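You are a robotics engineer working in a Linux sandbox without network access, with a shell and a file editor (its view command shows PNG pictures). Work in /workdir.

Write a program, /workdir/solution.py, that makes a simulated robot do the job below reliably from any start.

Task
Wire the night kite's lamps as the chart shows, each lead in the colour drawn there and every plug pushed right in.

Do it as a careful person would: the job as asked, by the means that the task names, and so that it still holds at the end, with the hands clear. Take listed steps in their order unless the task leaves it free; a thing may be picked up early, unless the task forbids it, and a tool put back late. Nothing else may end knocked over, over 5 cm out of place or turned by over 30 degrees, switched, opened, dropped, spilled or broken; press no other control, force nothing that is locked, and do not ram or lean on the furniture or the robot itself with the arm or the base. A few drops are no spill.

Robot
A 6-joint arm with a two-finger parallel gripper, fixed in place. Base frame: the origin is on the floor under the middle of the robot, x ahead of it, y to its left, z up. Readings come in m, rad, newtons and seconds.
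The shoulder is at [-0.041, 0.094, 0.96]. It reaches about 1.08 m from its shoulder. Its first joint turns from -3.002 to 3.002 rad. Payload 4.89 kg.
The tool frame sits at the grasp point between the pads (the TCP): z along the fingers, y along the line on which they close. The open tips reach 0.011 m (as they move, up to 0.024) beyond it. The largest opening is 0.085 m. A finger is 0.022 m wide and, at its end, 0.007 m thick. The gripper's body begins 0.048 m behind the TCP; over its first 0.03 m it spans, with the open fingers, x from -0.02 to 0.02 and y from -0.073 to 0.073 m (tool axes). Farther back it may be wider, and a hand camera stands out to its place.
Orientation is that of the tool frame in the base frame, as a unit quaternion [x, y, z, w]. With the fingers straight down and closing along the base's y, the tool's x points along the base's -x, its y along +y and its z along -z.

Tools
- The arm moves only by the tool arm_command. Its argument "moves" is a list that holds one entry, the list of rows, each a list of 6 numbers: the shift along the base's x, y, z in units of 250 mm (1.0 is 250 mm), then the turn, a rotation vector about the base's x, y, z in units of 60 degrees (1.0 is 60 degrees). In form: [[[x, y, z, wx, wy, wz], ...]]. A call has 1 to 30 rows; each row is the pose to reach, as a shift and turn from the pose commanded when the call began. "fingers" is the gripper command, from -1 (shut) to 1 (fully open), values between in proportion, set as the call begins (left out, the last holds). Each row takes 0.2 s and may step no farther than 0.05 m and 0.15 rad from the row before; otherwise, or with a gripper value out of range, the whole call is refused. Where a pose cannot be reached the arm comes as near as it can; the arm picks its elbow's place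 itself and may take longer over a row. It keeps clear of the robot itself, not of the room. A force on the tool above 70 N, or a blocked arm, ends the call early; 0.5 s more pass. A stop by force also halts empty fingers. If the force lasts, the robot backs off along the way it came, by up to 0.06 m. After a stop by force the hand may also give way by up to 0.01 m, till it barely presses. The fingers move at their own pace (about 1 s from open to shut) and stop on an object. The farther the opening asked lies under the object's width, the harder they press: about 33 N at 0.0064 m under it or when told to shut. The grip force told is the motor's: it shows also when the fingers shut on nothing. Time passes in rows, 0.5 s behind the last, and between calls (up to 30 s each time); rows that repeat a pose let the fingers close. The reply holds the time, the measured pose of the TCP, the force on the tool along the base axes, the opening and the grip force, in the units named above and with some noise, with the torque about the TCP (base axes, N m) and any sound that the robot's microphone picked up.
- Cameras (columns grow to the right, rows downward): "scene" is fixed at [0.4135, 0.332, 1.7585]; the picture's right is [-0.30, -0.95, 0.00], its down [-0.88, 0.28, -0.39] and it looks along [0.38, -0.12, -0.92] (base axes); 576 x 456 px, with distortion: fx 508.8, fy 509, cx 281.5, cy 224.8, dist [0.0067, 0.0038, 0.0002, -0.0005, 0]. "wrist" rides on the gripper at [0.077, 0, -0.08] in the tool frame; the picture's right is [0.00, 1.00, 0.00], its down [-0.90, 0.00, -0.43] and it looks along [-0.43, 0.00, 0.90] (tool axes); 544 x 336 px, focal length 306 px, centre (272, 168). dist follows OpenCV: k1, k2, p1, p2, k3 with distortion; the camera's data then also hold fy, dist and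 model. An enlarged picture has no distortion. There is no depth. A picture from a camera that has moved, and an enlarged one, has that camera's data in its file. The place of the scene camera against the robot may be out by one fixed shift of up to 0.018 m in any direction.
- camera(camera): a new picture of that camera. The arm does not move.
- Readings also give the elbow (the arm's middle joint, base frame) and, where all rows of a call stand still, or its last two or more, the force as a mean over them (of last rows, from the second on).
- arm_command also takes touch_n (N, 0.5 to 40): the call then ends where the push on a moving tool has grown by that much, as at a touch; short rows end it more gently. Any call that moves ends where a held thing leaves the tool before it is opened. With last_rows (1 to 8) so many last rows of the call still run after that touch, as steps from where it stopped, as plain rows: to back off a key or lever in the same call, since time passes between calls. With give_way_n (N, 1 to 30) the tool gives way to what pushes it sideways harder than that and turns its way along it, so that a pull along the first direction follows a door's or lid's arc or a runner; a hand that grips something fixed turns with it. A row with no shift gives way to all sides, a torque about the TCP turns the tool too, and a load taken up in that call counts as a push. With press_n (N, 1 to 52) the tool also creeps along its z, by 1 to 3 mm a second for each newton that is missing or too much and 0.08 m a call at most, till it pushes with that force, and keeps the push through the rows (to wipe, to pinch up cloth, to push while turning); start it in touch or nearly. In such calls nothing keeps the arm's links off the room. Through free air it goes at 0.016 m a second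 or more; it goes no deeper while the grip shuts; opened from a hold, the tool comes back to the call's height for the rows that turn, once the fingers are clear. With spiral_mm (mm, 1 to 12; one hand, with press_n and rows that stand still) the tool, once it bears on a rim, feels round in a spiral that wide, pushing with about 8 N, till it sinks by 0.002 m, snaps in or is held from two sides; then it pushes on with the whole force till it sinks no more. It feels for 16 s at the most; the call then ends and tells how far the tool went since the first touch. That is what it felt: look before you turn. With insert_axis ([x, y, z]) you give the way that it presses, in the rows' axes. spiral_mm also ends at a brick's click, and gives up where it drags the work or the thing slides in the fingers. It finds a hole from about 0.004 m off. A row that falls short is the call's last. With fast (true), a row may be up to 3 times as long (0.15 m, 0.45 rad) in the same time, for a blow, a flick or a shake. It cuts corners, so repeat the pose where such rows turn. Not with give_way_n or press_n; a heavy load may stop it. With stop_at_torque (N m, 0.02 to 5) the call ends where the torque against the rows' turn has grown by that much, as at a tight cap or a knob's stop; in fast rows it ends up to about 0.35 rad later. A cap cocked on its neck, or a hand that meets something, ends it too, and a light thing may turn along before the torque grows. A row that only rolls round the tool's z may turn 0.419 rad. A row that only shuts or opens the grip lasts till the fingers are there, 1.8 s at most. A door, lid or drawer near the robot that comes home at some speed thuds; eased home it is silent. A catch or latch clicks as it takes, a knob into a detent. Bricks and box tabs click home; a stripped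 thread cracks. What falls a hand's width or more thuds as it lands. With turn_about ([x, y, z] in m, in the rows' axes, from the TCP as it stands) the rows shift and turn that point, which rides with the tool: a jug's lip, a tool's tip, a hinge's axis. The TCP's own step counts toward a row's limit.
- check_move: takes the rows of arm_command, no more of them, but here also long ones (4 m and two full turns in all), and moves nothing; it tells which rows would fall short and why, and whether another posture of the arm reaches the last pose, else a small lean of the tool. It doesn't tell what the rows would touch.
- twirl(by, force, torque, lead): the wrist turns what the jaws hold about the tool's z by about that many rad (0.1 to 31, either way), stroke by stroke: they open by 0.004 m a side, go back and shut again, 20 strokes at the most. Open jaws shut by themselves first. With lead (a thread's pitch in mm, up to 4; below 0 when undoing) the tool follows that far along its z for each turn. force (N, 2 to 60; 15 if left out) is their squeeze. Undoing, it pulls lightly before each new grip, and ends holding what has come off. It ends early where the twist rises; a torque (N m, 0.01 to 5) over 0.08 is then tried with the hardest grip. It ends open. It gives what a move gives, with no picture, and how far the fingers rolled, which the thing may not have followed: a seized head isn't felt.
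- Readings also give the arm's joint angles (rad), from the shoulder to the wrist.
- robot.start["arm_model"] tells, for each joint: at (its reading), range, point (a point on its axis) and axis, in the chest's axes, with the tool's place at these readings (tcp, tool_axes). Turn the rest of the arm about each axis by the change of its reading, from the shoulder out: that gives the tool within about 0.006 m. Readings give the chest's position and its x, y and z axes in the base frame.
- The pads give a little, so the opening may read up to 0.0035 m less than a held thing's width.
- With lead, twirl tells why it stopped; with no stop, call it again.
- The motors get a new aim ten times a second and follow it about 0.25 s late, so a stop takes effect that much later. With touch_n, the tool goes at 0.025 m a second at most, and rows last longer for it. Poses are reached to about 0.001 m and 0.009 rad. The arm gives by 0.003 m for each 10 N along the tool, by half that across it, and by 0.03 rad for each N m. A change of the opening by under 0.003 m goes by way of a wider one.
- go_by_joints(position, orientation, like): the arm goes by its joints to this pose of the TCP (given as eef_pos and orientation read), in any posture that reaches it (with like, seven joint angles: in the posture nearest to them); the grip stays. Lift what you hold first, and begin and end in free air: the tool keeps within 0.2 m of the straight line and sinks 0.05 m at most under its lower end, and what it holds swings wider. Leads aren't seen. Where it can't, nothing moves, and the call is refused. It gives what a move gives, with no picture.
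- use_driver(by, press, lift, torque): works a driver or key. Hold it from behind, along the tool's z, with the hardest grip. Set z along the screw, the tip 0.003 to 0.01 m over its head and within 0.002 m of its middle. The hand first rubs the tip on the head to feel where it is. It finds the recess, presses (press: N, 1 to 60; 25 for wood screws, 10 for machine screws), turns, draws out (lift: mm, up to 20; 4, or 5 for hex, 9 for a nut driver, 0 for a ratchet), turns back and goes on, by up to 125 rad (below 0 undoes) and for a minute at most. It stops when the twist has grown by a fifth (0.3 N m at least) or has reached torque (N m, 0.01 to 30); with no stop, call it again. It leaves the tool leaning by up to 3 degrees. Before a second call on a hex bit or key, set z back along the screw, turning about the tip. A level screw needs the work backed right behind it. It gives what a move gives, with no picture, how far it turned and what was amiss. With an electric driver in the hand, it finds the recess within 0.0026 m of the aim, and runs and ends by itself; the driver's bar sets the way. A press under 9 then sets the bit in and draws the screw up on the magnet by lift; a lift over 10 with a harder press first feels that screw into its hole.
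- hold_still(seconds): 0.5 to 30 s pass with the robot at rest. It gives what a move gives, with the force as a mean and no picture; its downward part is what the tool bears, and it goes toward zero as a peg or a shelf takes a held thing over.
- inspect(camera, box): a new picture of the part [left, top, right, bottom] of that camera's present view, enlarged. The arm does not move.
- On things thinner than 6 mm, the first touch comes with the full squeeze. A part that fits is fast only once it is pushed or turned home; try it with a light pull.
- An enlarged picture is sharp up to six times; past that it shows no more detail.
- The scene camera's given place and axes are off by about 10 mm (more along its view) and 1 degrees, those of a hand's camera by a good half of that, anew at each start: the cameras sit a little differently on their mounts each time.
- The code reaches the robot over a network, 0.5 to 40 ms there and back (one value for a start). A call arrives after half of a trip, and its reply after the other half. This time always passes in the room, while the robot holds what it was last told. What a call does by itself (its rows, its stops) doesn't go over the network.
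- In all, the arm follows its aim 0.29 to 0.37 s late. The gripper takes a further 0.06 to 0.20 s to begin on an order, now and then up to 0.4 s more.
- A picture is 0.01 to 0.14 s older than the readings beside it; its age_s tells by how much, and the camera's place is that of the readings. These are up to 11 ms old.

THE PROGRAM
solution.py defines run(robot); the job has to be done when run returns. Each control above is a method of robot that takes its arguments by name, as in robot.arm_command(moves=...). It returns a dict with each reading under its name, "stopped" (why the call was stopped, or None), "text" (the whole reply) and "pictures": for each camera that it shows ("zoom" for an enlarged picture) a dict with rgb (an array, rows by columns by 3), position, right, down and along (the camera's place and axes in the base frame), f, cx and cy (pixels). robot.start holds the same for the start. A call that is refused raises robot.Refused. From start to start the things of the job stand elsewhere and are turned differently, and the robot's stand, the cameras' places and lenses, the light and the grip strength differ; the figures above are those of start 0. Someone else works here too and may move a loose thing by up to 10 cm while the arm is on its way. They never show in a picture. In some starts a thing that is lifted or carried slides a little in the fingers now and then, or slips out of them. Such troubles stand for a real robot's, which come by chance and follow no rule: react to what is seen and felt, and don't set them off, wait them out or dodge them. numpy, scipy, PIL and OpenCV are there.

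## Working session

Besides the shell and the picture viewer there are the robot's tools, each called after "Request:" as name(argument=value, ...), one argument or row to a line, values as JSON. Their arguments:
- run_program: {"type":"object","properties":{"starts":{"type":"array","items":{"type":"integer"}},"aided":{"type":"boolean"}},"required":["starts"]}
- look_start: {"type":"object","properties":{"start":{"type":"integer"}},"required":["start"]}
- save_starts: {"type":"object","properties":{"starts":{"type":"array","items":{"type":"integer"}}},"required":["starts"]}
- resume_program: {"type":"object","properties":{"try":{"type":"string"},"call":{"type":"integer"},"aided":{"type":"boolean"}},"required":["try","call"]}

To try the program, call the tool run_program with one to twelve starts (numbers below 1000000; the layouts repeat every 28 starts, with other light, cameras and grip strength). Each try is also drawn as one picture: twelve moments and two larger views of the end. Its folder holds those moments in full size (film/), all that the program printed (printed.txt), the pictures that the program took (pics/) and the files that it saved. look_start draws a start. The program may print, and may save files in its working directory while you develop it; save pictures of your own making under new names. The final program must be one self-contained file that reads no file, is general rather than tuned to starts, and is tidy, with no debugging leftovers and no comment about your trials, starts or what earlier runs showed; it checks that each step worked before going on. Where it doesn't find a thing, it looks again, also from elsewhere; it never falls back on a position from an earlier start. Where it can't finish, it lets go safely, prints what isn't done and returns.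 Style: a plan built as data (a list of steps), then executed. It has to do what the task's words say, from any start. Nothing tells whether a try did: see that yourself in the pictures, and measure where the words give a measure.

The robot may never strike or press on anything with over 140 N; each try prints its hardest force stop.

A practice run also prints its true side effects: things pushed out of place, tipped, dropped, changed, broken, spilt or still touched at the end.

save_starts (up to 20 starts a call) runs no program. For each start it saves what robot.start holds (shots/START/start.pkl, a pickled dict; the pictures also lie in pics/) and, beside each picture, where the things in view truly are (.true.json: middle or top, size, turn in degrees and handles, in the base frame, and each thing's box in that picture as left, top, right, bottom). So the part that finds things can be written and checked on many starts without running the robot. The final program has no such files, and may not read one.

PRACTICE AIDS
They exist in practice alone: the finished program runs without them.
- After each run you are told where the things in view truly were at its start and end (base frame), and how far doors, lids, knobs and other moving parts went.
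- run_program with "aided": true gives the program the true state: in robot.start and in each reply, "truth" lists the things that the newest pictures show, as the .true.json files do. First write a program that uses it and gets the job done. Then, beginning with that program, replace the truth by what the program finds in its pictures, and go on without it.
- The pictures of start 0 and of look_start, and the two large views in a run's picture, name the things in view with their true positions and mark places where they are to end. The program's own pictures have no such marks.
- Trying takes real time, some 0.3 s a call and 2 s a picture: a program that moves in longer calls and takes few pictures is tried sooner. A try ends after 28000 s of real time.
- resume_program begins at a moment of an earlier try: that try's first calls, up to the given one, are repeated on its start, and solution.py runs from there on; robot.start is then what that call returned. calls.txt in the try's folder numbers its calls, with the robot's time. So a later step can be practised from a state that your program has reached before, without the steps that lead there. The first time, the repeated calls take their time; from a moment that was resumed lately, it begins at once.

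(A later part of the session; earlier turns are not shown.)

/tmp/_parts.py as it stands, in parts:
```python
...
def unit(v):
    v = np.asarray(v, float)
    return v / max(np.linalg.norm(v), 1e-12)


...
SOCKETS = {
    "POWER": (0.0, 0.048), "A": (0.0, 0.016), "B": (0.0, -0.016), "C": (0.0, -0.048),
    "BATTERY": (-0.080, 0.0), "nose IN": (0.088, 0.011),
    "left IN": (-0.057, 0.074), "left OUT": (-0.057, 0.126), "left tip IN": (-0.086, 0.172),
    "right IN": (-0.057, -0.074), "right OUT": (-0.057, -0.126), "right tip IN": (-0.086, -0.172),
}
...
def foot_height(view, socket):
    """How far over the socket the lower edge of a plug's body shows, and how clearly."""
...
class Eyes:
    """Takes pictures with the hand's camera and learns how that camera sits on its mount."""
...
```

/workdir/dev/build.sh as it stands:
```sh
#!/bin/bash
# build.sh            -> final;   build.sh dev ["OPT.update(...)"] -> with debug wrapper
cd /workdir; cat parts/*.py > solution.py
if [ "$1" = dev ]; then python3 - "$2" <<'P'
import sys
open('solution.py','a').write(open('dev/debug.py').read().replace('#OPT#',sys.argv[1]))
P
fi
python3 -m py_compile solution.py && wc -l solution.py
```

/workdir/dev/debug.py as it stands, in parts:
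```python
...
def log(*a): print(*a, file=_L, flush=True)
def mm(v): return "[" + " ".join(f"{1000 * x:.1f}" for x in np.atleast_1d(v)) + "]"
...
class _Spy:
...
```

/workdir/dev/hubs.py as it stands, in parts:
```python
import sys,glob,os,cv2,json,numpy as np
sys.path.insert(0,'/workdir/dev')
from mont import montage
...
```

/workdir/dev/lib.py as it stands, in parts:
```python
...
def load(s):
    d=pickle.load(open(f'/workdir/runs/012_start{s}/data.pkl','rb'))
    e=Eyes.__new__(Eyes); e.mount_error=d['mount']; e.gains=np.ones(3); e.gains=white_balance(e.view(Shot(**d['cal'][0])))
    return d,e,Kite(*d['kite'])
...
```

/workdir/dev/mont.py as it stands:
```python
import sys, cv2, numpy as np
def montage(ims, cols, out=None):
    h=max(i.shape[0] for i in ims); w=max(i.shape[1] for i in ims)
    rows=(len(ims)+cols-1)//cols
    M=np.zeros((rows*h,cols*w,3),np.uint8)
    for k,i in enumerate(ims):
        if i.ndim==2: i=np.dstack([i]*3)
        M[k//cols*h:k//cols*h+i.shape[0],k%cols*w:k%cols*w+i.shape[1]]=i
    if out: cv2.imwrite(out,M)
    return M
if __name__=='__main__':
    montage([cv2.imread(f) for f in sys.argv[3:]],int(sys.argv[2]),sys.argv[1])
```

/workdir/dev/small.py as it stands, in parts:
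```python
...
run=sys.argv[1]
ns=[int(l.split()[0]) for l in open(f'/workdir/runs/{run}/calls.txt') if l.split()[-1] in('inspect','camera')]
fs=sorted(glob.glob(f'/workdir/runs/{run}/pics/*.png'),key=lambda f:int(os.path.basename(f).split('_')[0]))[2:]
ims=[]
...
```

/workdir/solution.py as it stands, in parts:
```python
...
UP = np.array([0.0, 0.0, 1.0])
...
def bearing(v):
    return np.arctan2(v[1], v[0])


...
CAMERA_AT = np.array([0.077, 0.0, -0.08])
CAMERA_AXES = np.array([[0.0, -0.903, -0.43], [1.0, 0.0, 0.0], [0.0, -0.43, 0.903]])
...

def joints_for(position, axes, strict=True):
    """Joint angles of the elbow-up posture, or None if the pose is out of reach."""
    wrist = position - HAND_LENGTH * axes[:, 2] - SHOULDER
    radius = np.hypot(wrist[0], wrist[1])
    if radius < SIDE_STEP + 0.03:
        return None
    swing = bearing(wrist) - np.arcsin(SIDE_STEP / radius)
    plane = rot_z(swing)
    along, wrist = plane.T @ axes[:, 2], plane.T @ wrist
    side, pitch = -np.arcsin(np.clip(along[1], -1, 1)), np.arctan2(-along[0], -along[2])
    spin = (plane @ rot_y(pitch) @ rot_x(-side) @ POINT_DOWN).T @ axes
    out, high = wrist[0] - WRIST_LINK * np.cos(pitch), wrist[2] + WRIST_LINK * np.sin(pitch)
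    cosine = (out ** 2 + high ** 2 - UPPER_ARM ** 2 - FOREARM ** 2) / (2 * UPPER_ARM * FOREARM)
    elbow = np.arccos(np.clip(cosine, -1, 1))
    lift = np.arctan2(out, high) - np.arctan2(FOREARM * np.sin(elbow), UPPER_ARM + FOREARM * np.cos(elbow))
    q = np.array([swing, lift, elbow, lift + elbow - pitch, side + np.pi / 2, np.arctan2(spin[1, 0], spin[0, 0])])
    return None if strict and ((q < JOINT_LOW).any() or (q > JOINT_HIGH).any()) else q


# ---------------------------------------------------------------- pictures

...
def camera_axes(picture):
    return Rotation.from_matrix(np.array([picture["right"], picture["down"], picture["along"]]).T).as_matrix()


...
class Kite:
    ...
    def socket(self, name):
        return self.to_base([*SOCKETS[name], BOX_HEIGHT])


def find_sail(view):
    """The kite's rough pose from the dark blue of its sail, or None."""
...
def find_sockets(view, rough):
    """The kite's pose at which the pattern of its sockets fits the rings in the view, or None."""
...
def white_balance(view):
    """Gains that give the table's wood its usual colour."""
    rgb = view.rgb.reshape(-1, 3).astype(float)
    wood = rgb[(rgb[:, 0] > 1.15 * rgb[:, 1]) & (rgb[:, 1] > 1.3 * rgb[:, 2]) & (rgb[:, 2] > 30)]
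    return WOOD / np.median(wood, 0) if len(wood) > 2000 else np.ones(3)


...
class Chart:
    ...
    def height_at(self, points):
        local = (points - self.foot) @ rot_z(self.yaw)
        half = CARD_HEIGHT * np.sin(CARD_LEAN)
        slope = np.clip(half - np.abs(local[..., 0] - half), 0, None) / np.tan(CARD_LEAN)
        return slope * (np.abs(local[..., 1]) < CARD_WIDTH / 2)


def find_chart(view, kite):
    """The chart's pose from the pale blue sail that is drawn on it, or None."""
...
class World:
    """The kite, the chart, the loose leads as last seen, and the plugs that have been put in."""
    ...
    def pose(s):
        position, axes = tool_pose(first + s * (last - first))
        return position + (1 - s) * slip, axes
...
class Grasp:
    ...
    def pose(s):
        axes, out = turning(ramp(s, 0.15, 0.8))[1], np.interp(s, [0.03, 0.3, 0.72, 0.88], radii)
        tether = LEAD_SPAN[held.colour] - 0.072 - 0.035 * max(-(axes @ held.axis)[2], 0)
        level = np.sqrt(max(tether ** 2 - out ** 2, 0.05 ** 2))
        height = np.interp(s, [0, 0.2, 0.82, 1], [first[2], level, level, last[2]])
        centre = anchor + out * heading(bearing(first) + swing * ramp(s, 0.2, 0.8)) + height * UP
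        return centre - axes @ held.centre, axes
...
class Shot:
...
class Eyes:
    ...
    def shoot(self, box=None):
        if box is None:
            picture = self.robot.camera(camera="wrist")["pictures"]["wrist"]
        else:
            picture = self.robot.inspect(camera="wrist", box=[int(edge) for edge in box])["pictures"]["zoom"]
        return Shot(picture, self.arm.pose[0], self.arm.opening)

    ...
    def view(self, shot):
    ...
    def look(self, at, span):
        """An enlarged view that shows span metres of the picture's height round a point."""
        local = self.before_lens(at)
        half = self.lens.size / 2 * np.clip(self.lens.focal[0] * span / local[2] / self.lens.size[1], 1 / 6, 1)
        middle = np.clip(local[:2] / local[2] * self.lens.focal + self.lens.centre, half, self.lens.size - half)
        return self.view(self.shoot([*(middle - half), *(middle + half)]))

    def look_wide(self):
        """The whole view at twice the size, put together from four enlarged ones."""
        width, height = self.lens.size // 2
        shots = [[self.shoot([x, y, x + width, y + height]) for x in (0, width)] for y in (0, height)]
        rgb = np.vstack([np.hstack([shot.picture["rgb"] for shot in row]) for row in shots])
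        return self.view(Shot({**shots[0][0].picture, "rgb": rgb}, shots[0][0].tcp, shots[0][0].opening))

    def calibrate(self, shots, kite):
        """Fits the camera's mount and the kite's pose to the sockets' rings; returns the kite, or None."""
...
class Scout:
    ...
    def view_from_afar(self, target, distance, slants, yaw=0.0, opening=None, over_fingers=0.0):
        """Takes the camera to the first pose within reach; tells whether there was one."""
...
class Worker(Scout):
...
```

View /workdir/v/a.png

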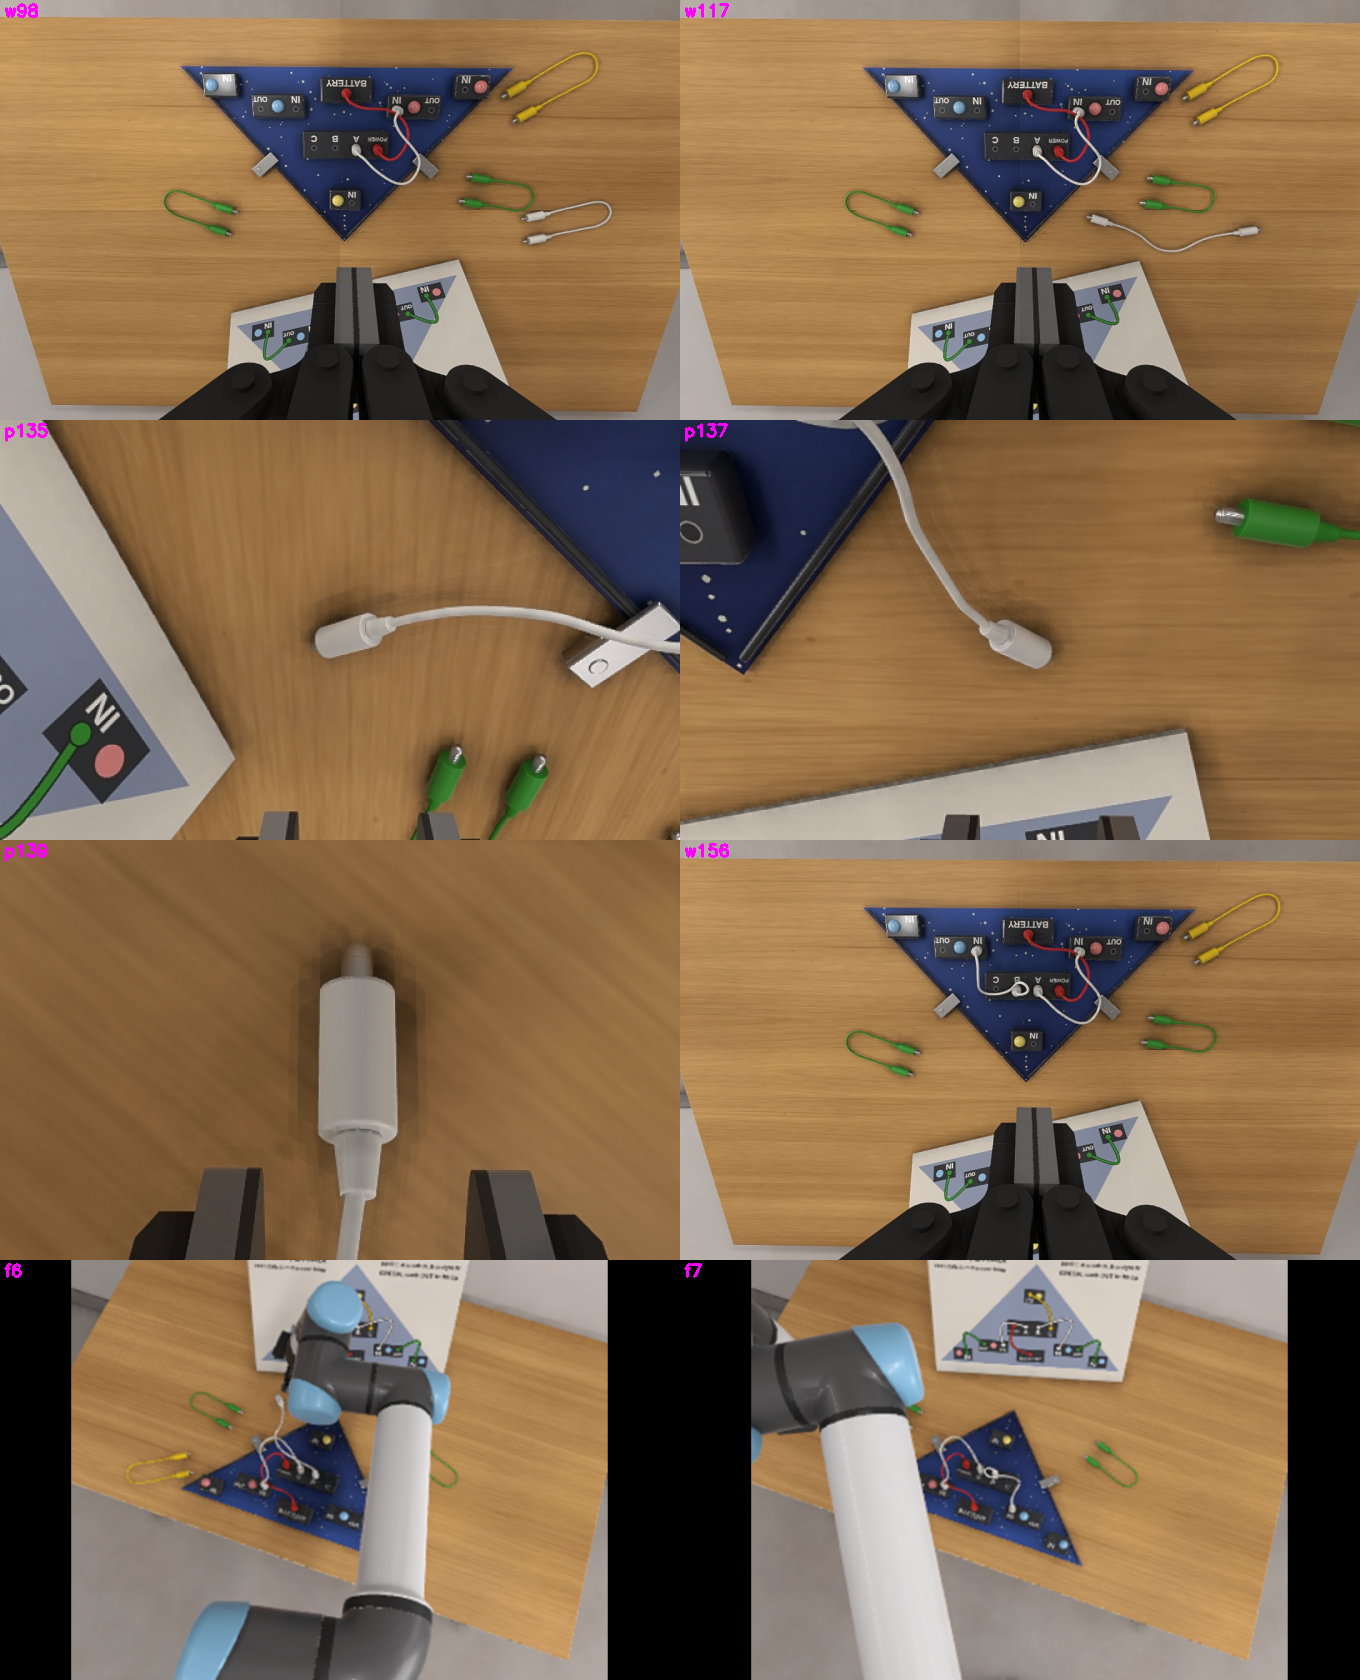

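```bash
cd /workdir && head -24 runs/031_start146/calls.txt | tr '\n' ';'; echo; sed -n 150,160p runs/031_start147/calls.txt | tr '\n' ';'; cat parts/20_kite.py | sed -n 1,45p; sed -n 1,40p parts/10_geometry.py
```

```text
1 0.1 s camera;2 0.1 s camera;3 6.5 s arm_command;4 6.5 s camera;5 10.7 s arm_command;6 10.7 s camera;7 16.9 s arm_command;8 17.0 s camera;9 20.0 s arm_command;10 20.0 s camera;11 23.1 s arm_command;12 23.1 s camera;13 26.2 s arm_command;14 26.2 s camera;15 33.5 s arm_command;16 33.5 s camera;17 33.6 s inspect;18 36.1 s arm_command;19 36.1 s inspect;20 36.1 s inspect;21 36.1 s inspect;22 36.1 s inspect;23 41.2 s arm_command;24 41.3 s inspect;
150 444.5 s arm_command;151 447.2 s arm_command;152 450.9 s arm_command;153 450.9 s inspect;154 450.9 s inspect;155 450.9 s inspect;156 450.9 s inspect;157 455.9 s arm_command;158 455.9 s inspect;159 460.4 s arm_command;160 460.4 s inspect;

# ---------------------------------------------------------------- the kite (x to its nose, y to its left)

USUAL_TABLE_HEIGHT = 0.74
BOX_HEIGHT = 0.0225
RING_RADIUS = 0.0035
SAIL = np.array([[0.165, 0.0], [-0.117, 0.245], [-0.117, -0.245]])
SOCKETS = {
    "POWER": (0.0, 0.048), "A": (0.0, 0.016), "B": (0.0, -0.016), "C": (0.0, -0.048),
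    "BATTERY": (-0.080, 0.0), "nose IN": (0.088, 0.011),
    "left IN": (-0.057, 0.074), "left OUT": (-0.057, 0.126), "left tip IN": (-0.086, 0.172),
    "right IN": (-0.057, -0.074), "right OUT": (-0.057, -0.126), "right tip IN": (-0.086, -0.172),
}
BOXES = [(-0.024, 0.016, -0.064, 0.064), (-0.102, -0.066, -0.036, 0.036), (0.068, 0.100, -0.024, 0.024),
         (-0.077, -0.045, 0.061, 0.139), (-0.077, -0.045, -0.139, -0.061),
         (-0.106, -0.074, 0.159, 0.207), (-0.106, -0.074, -0.207, -0.159)]
LAMPS = [(-0.061, 0.100), (-0.061, -0.100), (-0.090, 0.194), (-0.090, -0.194), (0.084, -0.011)]
LAMP_RADIUS = 0.0095
CLAMPS = [((0.022, 0.119 * side), (0.043, 0.142 * side)) for side in (1, -1)]


@dataclass
class Kite:
    origin: np.ndarray
    yaw: float

    @property
    def table(self):
        return self.origin[2]

    def to_base(self, points):
        return np.asarray(points, float) @ rot_z(self.yaw).T + self.origin

    def to_kite(self, points):
        return (np.asarray(points, float) - self.origin) @ rot_z(self.yaw)

    def socket(self, name):
        return self.to_base([*SOCKETS[name], BOX_HEIGHT])


def find_sail(view):
    """The kite's rough pose from the dark blue of its sail, or None."""
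    step, half = 0.004, 70
    xs, ys = np.arange(0.0, 1.4, step), np.arange(-0.7, 1.1, step)
"""Wire the night kite's lamps as its chart shows."""
from collections import Counter, defaultdict
from contextlib import suppress
from dataclasses import dataclass
from functools import lru_cache
from itertools import product, takewhile
from statistics import median_low
from typing import Callable

import cv2
import numpy as np
from scipy import ndimage
from scipy.optimize import least_squares
from scipy.spatial.transform import Rotation
from scipy.special import expit

UP = np.array([0.0, 0.0, 1.0])


class Trouble(Exception):
    """A step did not work out."""


def unit(v):
    v = np.asarray(v, float)
    return v / max(np.linalg.norm(v), 1e-12)


def rot_x(a):
    return np.array([[1, 0, 0], [0, np.cos(a), -np.sin(a)], [0, np.sin(a), np.cos(a)]])


def rot_y(a):
    return np.array([[np.cos(a), 0, np.sin(a)], [0, 1, 0], [-np.sin(a), 0, np.cos(a)]])


def rot_z(a):
    return np.array([[np.cos(a), -np.sin(a), 0], [np.sin(a), np.cos(a), 0], [0, 0, 1]])
```

```bash
cd /workdir && cat > dev/exp_restore.py <<'E'


# ======== EXPERIMENT: rebuild the worker's state on a resumed non-debug try
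import glob, json
LEADS = [("red", "POWER", "BATTERY"), ("white", "B", "right IN"), ("yellow", "C", "nose IN"), ("white", "A", "left IN"), ("green", "right OUT", "right tip IN"), ("green", "left OUT", "left tip IN")]
def restore(robot, name, done):
    spy = _Spy(robot); spy.scene = spy.camera(camera="scene")["pictures"]["scene"]
    spy.start = spy.hold_still(seconds=0.5); W = spy.W = Worker(spy); E = W.eyes
    tcp = lambda p: np.array(p["position"]) - camera_axes(p) @ CAMERA_AXES.T @ CAMERA_AT
    off = W.arm.pose[0] - tcp(E.shoot().picture)
    ns = [int(l.split()[0]) for l in open(f"/workdir/runs/{name}/calls.txt") if l.split()[-1] in ("inspect", "camera")]
    fs = sorted(glob.glob(f"/workdir/runs/{name}/pics/*.png"), key=lambda f: int(os.path.basename(f).split("_")[0]))[2:]
    def shot(n):
        f = fs[ns.index(n)]; p = json.load(open(f[:-3] + "json")); p["rgb"] = cv2.imread(f)[..., ::-1].copy(); return Shot(p, tcp(p) + off, 0.085)
    shots = [shot(n) for n in (6, 8, 10, 12, 14)]; v = E.view(shots[0]); E.gains = white_balance(v)
    kite = E.calibrate(shots, find_sockets(v, find_sail(v))); w = W.world = World(kite)
    w.chart = np.float32(find_chart(E.view(shot(16)), kite).height_at(w.grid))
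    for colour, a, b in done:
        w.plugged[a] = w.plugged[b] = colour; w.arches.add((a, b))
        for s, o in ((a, b), (b, a)): W.seat_yaws[s].append(bearing(kite.socket(o) - kite.socket(s)))
    log("restored", mm(kite.origin), mm(E.mount_error)); return W
E
cat > dev/exp_a.py <<'E'
def run(robot):
    name = "031_start146" if robot.start.get("time", 0) > 455 or robot.hold_still(seconds=0.5)["time"] > 455 else "031_start147"
    W = restore(robot, name, [LEADS[0], LEADS[1], LEADS[3]])
    for k in range(3):
        v = W.eyes.look_wide(); cv2.imwrite(f"wide{k}.jpg", v.rgb[..., ::-1]); W.robot.hold_still(seconds=2)
    if name[-1] == "6":
        for k, yaw in enumerate((0, 60, 120)):
            W.view_from_afar(W.world.kite.socket("C"), 0.25, [55, 50, 45, 40], np.radians(yaw), 0.02, 0.15)
            cv2.imwrite(f"c{k}.jpg", W.eyes.look(W.world.kite.socket("C") + 0.02 * UP, 0.12).rgb[..., ::-1])
E
dev/build.sh dev; cat dev/exp_restore.py dev/exp_a.py >> solution.py; python -m py_compile solution.py
```

```text
2045 solution.py
```

Request:
resume_program(
  try="031_start147",
  call=156,
)

```text
start 147: the program ran to its end; ended at 468 s after 20 calls; force stops 0; side effects: none; picture: runs/032_start147/film.png
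truly, at the start (base frame, m): red lead middle [0.739, -0.058, 0.742]; red plug middle [0.711, 0.009, 0.746], turned 146.0 degrees; red plug middle [0.752, 0.013, 0.746], turned 82.0 degrees; yellow lead middle [0.651, 0.614, 0.744]; yellow plug middle [0.596, 0.561, 0.746], turned -30.0 degrees; yellow plug middle [0.632, 0.541, 0.746], turned -31.0 degrees; white lead middle [0.684, -0.175, 0.742]; white plug middle [0.634, -0.114, 0.746], turned -172.0 degrees; white plug middle [0.673, -0.097, 0.746], turned 64.0 degrees; white lead middle [0.706, 0.51, 0.742]; white plug middle [0.706, 0.431, 0.746], turned 78.0 degrees; white plug middle [0.747, 0.442, 0.746], turned 174.0 degrees; green lead middle [0.824, -0.161, 0.742]; green plug middle [0.771, -0.121, 0.746], turned -165.0 degrees; green plug middle [0.805, -0.097, 0.746], turned 60.0 degrees; green lead middle [0.699, 0.637, 0.743]
truly, at the end (base frame, m): red lead middle [0.699, 0.236, 0.806]; red plug middle [0.651, 0.23, 0.775], turned -121.0 degrees; red plug middle [0.731, 0.278, 0.775], turned 30.0 degrees; yellow lead middle [0.789, 0.051, 0.743]; yellow plug middle [0.705, -0.04, 0.748], turned -98.0 degrees; yellow plug middle [0.898, 0.109, 0.747], turned -61.0 degrees; white lead middle [0.68, 0.271, 0.784]; white plug middle [0.652, 0.283, 0.75], turned 47.0 degrees; white plug middle [0.731, 0.246, 0.775], turned 69.0 degrees; white lead middle [0.778, 0.311, 0.76]; white plug middle [0.77, 0.243, 0.751], turned -67.0 degrees; white plug middle [0.857, 0.356, 0.747], turned 104.0 degrees; green lead middle [0.824, -0.161, 0.742]; green plug middle [0.771, -0.121, 0.746], turned 43.0 degrees; green plug middle [0.805, -0.097, 0.746], turned 74.0 degrees; green lead middle [0.786, 0.585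, 0.742]
```

Request:
resume_program(
  try="031_start146",
  call=156,
)

```text
start 146: the program ran to its end; ended at 441 s after 20 calls; force stops 0; side effects: none; picture: runs/033_start146/film.png
truly, at the start (base frame, m): red lead middle [0.948, -0.071, 0.742]; red plug middle [0.908, -0.012, 0.746], turned 157.0 degrees; red plug middle [0.948, 0.001, 0.746], turned 107.0 degrees; yellow lead middle [0.575, 0.606, 0.742]; yellow plug middle [0.595, 0.532, 0.746], turned 46.0 degrees; yellow plug middle [0.631, 0.554, 0.746], turned -168.0 degrees; white lead middle [0.73, -0.019, 0.742]; white plug middle [0.683, 0.044, 0.746], turned -173.0 degrees; white plug middle [0.722, 0.059, 0.746], turned 61.0 degrees; white lead middle [0.798, 0.675, 0.742]; white plug middle [0.795, 0.596, 0.746], turned 50.0 degrees; white plug middle [0.836, 0.606, 0.746], turned 179.0 degrees; green lead middle [0.784, 0.015, 0.742]; green plug middle [0.785, 0.081, 0.746], turned 140.0 degrees; green plug middle [0.825, 0.067, 0.746], turned 5.0 degrees; green lead middle [0.762, 0.555, 0.742]
truly, at the end (base frame, m): red lead middle [0.644, 0.329, 0.798]; red plug middle [0.681, 0.328, 0.775], turned 53.0 degrees; red plug middle [0.6, 0.28, 0.776], turned -27.0 degrees; yellow lead middle [0.575, 0.606, 0.742]; yellow plug middle [0.595, 0.532, 0.746], turned 46.0 degrees; yellow plug middle [0.631, 0.554, 0.746], turned -168.0 degrees; white lead middle [0.76, 0.338, 0.763]; white plug middle [0.68, 0.3, 0.775], turned -3.0 degrees; white plug middle [0.817, 0.432, 0.747], turned 153.0 degrees; white lead middle [0.793, 0.677, 0.742]; white plug middle [0.795, 0.596, 0.747], turned 28.0 degrees; white plug middle [0.835, 0.612, 0.746],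 turned -177.0 degrees; green lead middle [0.762, 0.555, 0.742]; green plug middle [0.731, 0.496, 0.746], turned 12.0 degrees; green plug middle [0.773, 0.489, 0.746], turned 151.0 degrees; wiring chart middle [1.026, 0.296, 0.873], turned -74.0 degrees
```

```bash
cd /workdir && dev/build.sh
python - <<'E'
import sys,glob,os,cv2,numpy as np
sys.path.insert(0,'/workdir/dev')
from mont import montage
def P(run):
    ns=[int(l.split()[0]) for l in open(f'/workdir/runs/{run}/calls.txt') if l.split()[-1] in('inspect','camera')]
    fs=sorted(glob.glob(f'/workdir/runs/{run}/pics/*.png'),key=lambda f:int(os.path.basename(f).split('_')[0]))[2:]
    pic=lambda n:cv2.imread(fs[ns.index(n)])
    def wide(n):
        ps=[pic(k) for k in range(n-3,n+1)]; return np.vstack([np.hstack(ps[:2]),np.hstack(ps[2:])])
    return pic,wide
pic,wide=P('031_start146'); ims=[]
def add(im,t): im=cv2.resize(im,(450,300),interpolation=cv2.INTER_CUBIC); cv2.putText(im,t,(4,16),0,.55,(255,0,255),2); ims.append(im)
add(pic(149),'149');add(pic(151),'151')
for n in (156,196,219): add(wide(n)[150:290,440:650],f'w{n}')
f=cv2.imread('/workdir/runs/031_start146/film/07_501s.png'); h,w=f.shape[:2]; add(f[int(h*.42):int(h*.66),int(w*.36):int(w*.58)],'f7')
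pic,wide=P('031_start147')
add(wide(137)[80:260,800:1070],'147 w137'); add(pic(139),'147 139'); add(pic(141),'147 141')
montage(ims,3,'/workdir/v/a.png')
E
```

```text
1885 solution.py
```

View /workdir/v/a.png

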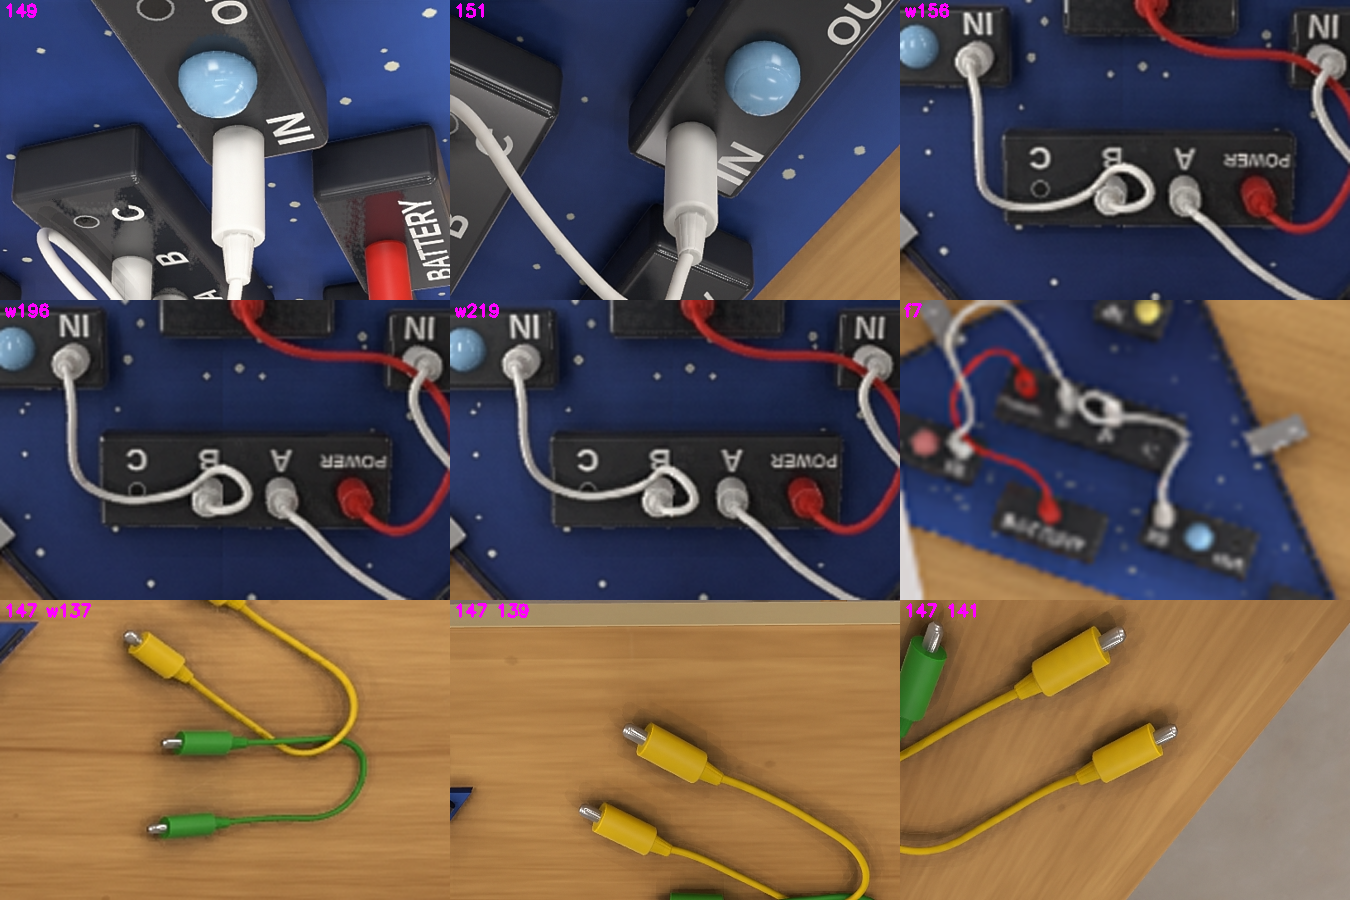

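```bash
cd /workdir && cat dev/exp_pinch.py; cat dev/exp_slip.py | head -30; cat dev/rep.sh; python - <<'E'
import sys,glob,cv2,json,numpy as np
sys.path.insert(0,'/workdir/dev')
from mont import montage
KITE=json.load(open('/workdir/dev/kitexy.json')); ims=[]
for s in range(28):
    f=f'/workdir/shots/{s}/pics/000_scene.png'; p=json.load(open(f[:-3]+'json')); im=cv2.imread(f); k=np.array(KITE[str(s)])
    X,Y=np.meshgrid(np.arange(.3,-.2,-.0036),np.arange(.6,-.6,-.0036),indexing='ij')
    l=(np.stack([X+k[0],Y+k[1],X*0+.745],-1)-p['position'])@np.array([p['right'],p['down'],p['along']]).T; px=np.float32(l[...,:2]/l[...,2:]*p['f']+[p['cx'],p['cy']])
    t=cv2.remap(im,px[...,0],px[...,1],cv2.INTER_CUBIC); cv2.putText(t,str(s),(2,15),0,.55,(255,0,255),2); ims.append(t)
montage(ims,4,'/workdir/v/a.png')
E
```

```text
# ======== EXPERIMENT: provoke a pinch at left IN (low run-in from behind), and force one putting-in anew
import random
_finish = finish; PROVOKE = [False]; FORCE = [random.Random().choice(["BATTERY", "right IN", "nose IN", "left tip IN", "right tip IN", "left IN"])]
def finish(obstacles, world, anchor, socket, pose, held, costs):
    cost, yaw, rows = _finish(obstacles, world, anchor, socket, pose, held, costs)
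    if PROVOKE[0] and socket == "left IN":
        hover, axes = rows[-1]; a = world.seated(anchor, held.colour).centre
        run_in = skim(obstacles, held, np.linspace(hover - .03 * heading(yaw), hover, 6), axes) or [(hover, axes)]
        more = rows_along(orbit(held, pose, run_in[0], a)[0], 0.7, smooth=True) + run_in
        if within_reach(more): rows = more; log("   provoked")
    return cost, yaw, rows
_sw = Worker.swing_home
def _sw2(W, ob, anchor, socket):
    PROVOKE[0] = not W.seat_yaws[socket]
    try: _sw(W, ob, anchor, socket)
    finally: PROVOKE[0] = False
Worker.swing_home = _sw2
_ck = Worker.check
def _ck2(W, socket):
    _ck(W, socket)
    if len(W.world.plugged) == 12 and FORCE and W.world.other_end(FORCE[0]):
        s = FORCE.pop(); log("!! forced", s); W.mishaps[s, "proud"] = 1; W.mend(s, 0.0); _ck(W, s)
Worker.check = _ck2

# ======== EXPERIMENT: open the fingers in mid-carry, to try the recovery
import sys, random
_rng = random.Random(); _seen = Counter()
FAULTS = {("plug_second_end", _rng.randrange(1, 7)): _rng.choice([.25, .5, .7, .9]), (_rng.choice(["hoist", "lay", "travel"]), _rng.randrange(2, 7)): _rng.choice([.5, .7, .9])}
log("faults", FAULTS)
_follow = Arm.follow
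def _follow2(s, poses, opening=None, **o):
    f = sys._getframe(1); W = s.robot.W
    phase = f.f_back.f_code.co_name if f.f_code.co_name == "move" else None
    if phase and W and W.held and len(poses) > 6:
        _seen[phase] += 1
        if (phase, _seen[phase]) in FAULTS:
            share = FAULTS[phase, _seen[phase]]; st = _follow(s, poses[:int(share * len(poses))], opening, **o)
            if st: return st
            _follow(s, [s.aim] * 2, 0.03); _follow(s, [s.aim] * 2, 0)
            log(f"!! #{s.robot.n} FAULT {phase} {share} {W.held.colour} anchor={W.anchor}"); return "left the tool"
    return _follow(s, poses, opening, **o)
Arm.follow = _follow2
#!/bin/bash
# brief report: troubles, odd sounds, slips, landings
for d in /workdir/runs/$1_start*; do echo "== $(basename $d)"; python3 - $d <<'P'
import sys,re
L=open(sys.argv[1]+'/log.txt').read().splitlines(); land=[]; cur=''
for l in L:
    if ' wire (' in l: cur=l.split('wire ')[1].replace("'","")
    m=re.search(r'in hand err \[(.*)\]',l)
    if m and max(abs(float(x)) for x in m[1].split())>2.2: print(l[:100],cur)
    m=re.search(r'el(-?\d+) .*moved along \[(.*?)\] aside \[(.*?)\] daz(-?\d+)',l)
    if m and (abs(float(m[2]))>25 or abs(float(m[3]))>25 or abs(int(m[4]))>45): print(l[:150],cur)
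    m=re.search(r'rise (\S+)',l)
    if l.startswith('!!'): print(l[:150],cur)
    elif 'heard=' in l and not re.search('heard=snap None',l) or 'unplug' in l or ' mend ' in l or 'grasp_standing' in l or l.startswith('END') or 'unseen' in l or (m and float(m[1])>.65) or 'Error' in l or 'put_back' in l: print(l[:190])
print('relocations',sum('put_aside' in l for l in L))
P
done
```

View /workdir/v/a.png

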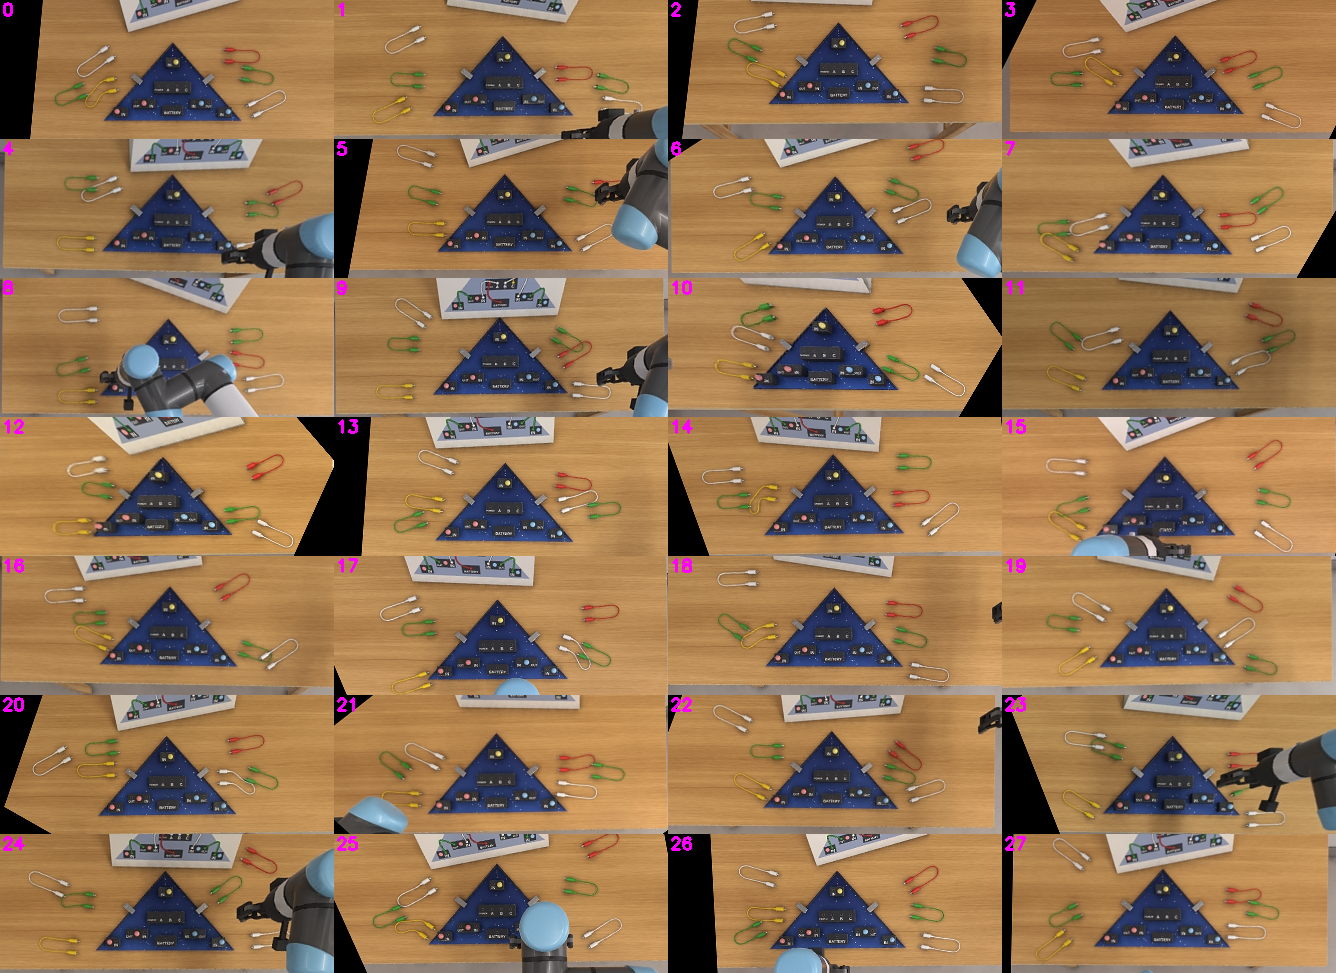

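```bash
cd /workdir && python dev/hubs.py 022 024 025 027; for d in runs/022_start* runs/026_start* runs/028_start*; do echo -n "$(basename $d): "; grep -A14 "wire ('white', '\(B\|right IN\)" $d/log.txt | grep -m1 layout; done 2>/dev/null | cut -c1-70 | paste - - 
```

```text
022_start14:    layout B yaw80 way45 cost9.0	022_start15:    layout B yaw80 way53 cost9.1
022_start16:    layout B yaw80 way45 cost8.9	022_start17:    layout B yaw70 way38 cost8.5
022_start18:    layout B yaw80 way38 cost12.3	022_start19:    layout B yaw70 way38 cost8.2
022_start22:    layout B yaw70 way53 cost12.9	022_start23:    layout B yaw70 way38 cost8.2
022_start24:    layout B yaw80 way53 cost9.1	022_start25:    layout B yaw70 way60 cost13.6
022_start26:    layout B yaw80 way38 cost8.4	022_start27:    layout B yaw70 way60 cost9.8
026_start23:    layout B yaw80 way38 cost8.4	026_start39:    layout B yaw80 way38 cost8.5
026_start42:    layout B yaw70 way45 cost8.9	026_start46:    layout B yaw80 way38 cost8.5
026_start49:    layout B yaw80 way38 cost12.3	026_start56:    layout B yaw70 way45 cost8.9
026_start57:    layout B yaw80 way45 cost9.0	026_start58:    layout B yaw70 way38 cost8.4
026_start59:    layout B yaw70 way53 cost13.0	026_start60:    layout B yaw70 way53 cost13.0
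026_start61:    layout B yaw80 way45 cost12.8	026_start79:    layout B yaw80 way38 cost8.4
028_start84:    layout B yaw80 way53 cost9.1	028_start85:    layout B yaw80 way45 cost8.9
028_start86:    layout B yaw80 way38 cost8.6	028_start87:    layout B yaw70 way53 cost9.1
028_start88:    layout B yaw80 way53 cost13.0	028_start89:    layout B yaw80 way45 cost9.0
028_start90:    layout B yaw70 way45 cost8.9	028_start91:    layout B yaw80 way45 cost12.8
028_start92:    layout B yaw80 way38 cost12.3	028_start93:    layout B yaw80 way60 cost9.9
028_start94:    layout B yaw70 way38 cost12.1	028_start95:    layout B yaw70 way38 cost8.2
```

View /workdir/v/a.png

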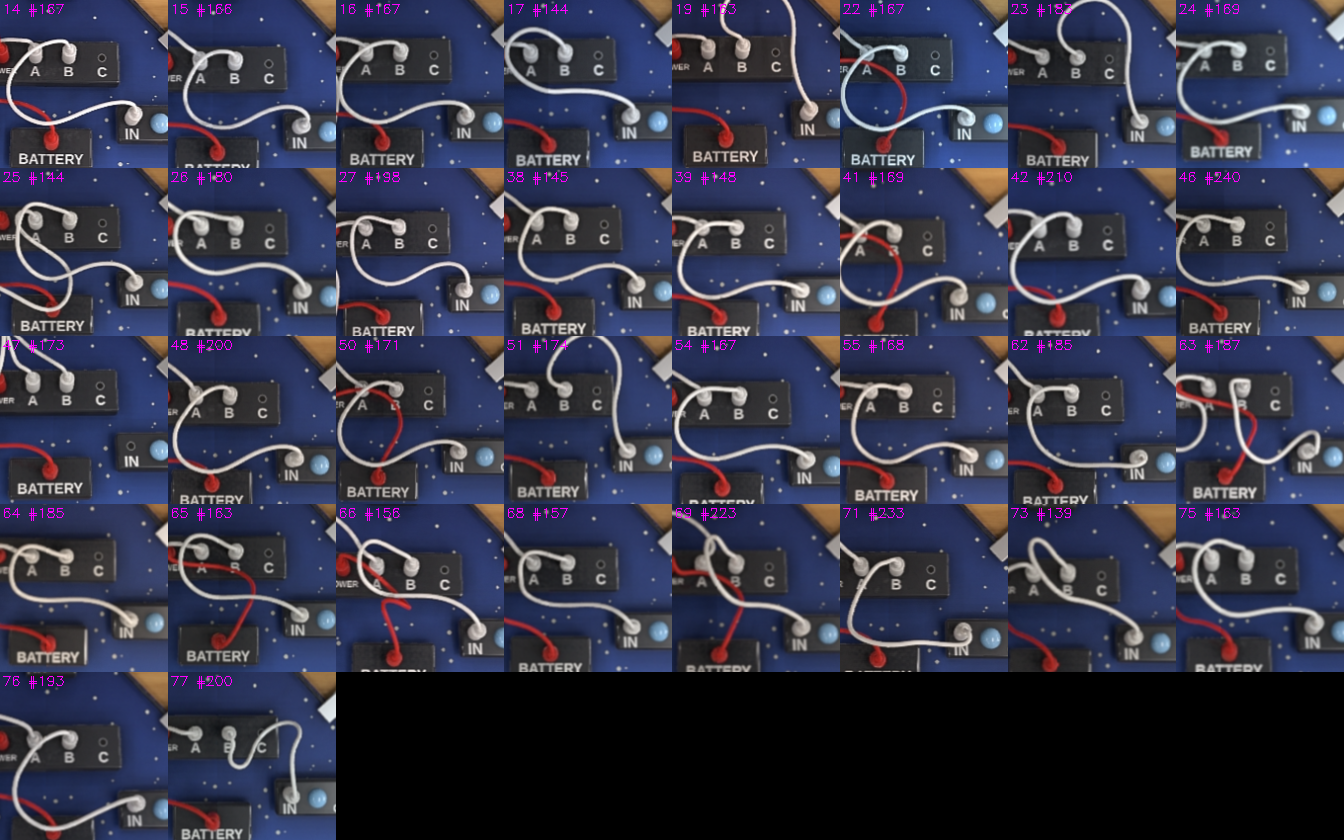

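```bash
cd /workdir && cat >> dev/lib.py <<'E'
class Plain:
    """views of a run without debug wrapper, calibrated offline"""
    def __init__(s,run):
        s.L=[l.split() for l in open(f'/workdir/runs/{run}/calls.txt')]
        s.ns=[int(l[0]) for l in s.L if l[-1] in('inspect','camera')]
        s.fs=sorted(glob.glob(f'/workdir/runs/{run}/pics/*.png'),key=lambda f:int(os.path.basename(f).split('_')[0]))[2:]
        e=s.e=Eyes.__new__(Eyes); e.mount_error,e.gains=np.zeros(6),np.ones(3)
        cams=[int(l[0]) for l in s.L if l[-1]=='camera']; first=next(int(l[0]) for l in s.L if l[-1]=='inspect')
        cams=[n for n in cams if n<first][-6:-1]
        shots=[s.shot(n,.085) for n in cams]; v=e.view(shots[0]); e.gains=white_balance(v); s.kite=e.calibrate(shots,find_sockets(v,find_sail(v)))
    def shot(s,n,opening=.021):
        f=s.fs[s.ns.index(n)]; p=json.load(open(f[:-3]+'json')); p['rgb']=cv2.imread(f)[...,::-1].copy()
        return Shot(p,np.array(p['position'])-camera_axes(p)@CAMERA_AXES.T@CAMERA_AT,opening)
    def view(s,n,opening=.021): return s.e.view(s.shot(n,opening))
    def seat_views(s):
        for n in s.ns:
            p=json.load(open(s.fs[s.ns.index(n)][:-3]+'json'))
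            if p['f']<900 or n<20: continue
            v=None
            for name in SOCKETS:
                l=camera_axes(p).T@(s.kite.socket(name)+.005*UP-p['position']); px=l[:2]/l[2]*p['f']+[p['cx'],p['cy']]
                if np.abs(px-[272,168]).max()<45 and abs(336*l[2]/p['f']-.07)<.006: yield n,name,s.view(n)
E
python - <<'E'
exec(open('/workdir/dev/lib.py').read())
R=Plain('031_start146')
for n,name,v in R.seat_views():
    if name=='C':
        sp=R.kite.socket(name); r,c=foot_height(v,sp); print(n,'az%4.0f el%3.0f'%(np.degrees(bearing(v.position-sp)),np.degrees(np.arcsin(unit(v.position-sp)[2]))),'rise %.1f clear %.2f'%(r*1000,c), 'OK' if c>.2 and -.002<r<.01 else '')
E
```

```text
235 az -79 el 31 rise 5.0 clear 0.02 
237 az -29 el 47 rise 1.0 clear 0.10 
239 az-119 el 34 rise 0.8 clear -0.08 
241 az-149 el 34 rise 1.4 clear 1.98 OK
243 az 151 el 47 rise 1.0 clear 0.72 OK
245 az  91 el 47 rise 4.0 clear 0.00 
247 az  61 el 47 rise 3.4 clear 0.07 
249 az  31 el 47 rise 1.8 clear 0.01 
258 az -79 el 31 rise 2.6 clear 0.02 
260 az -59 el 47 rise 3.8 clear 0.05 
262 az -29 el 47 rise 1.0 clear 0.09 
264 az-119 el 34 rise 1.0 clear -0.07 
266 az-149 el 34 rise 1.4 clear 1.95 OK
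268 az 151 el 47 rise 1.6 clear 1.04 OK
270 az  91 el 47 rise 4.2 clear -0.01 
272 az  61 el 47 rise 3.4 clear 0.05 
274 az  31 el 47 rise 1.8 clear 0.04 
285 az -79 el 31 rise 2.2 clear 0.01 
287 az -59 el 47 rise 2.0 clear 0.03 
289 az -29 el 47 rise 1.0 clear 0.11 
291 az-119 el 34 rise 2.6 clear -0.07 
293 az-149 el 34 rise 1.6 clear 1.99 OK
295 az 151 el 47 rise 1.6 clear 0.63 OK
297 az  91 el 47 rise 4.0 clear 0.00 
299 az  61 el 47 rise -0.8 clear -0.20 
301 az  31 el 47 rise 3.2 clear 0.07 
313 az -81 el 29 rise 5.0 clear 0.03 
315 az -59 el 47 rise 1.8 clear 0.01 
317 az -29 el 47 rise 1.0 clear 0.12 
319 az-119 el 34 rise 1.0 clear -0.04 
321 az-149 el 34 rise 0.8 clear 1.78 OK
323 az 152 el 47 rise 0.4 clear 1.07 OK
325 az  91 el 47 rise 13.4 clear 0.03 
327 az  61 el 47 rise 0.8 clear 0.04 
329 az  31 el 47 rise 1.8 clear 0.08 
425 az-124 el 38 rise 1.8 clear -0.16 
427 az-149 el 34 rise 1.0 clear 1.91 OK
429 az -89 el 47 rise 2.4 clear 0.01 
431 az -59 el 47 rise 2.0 clear 0.02 
433 az -29 el 47 rise 1.0 clear 0.10 
435 az 152 el 47 rise 0.8 clear 0.68 OK
```

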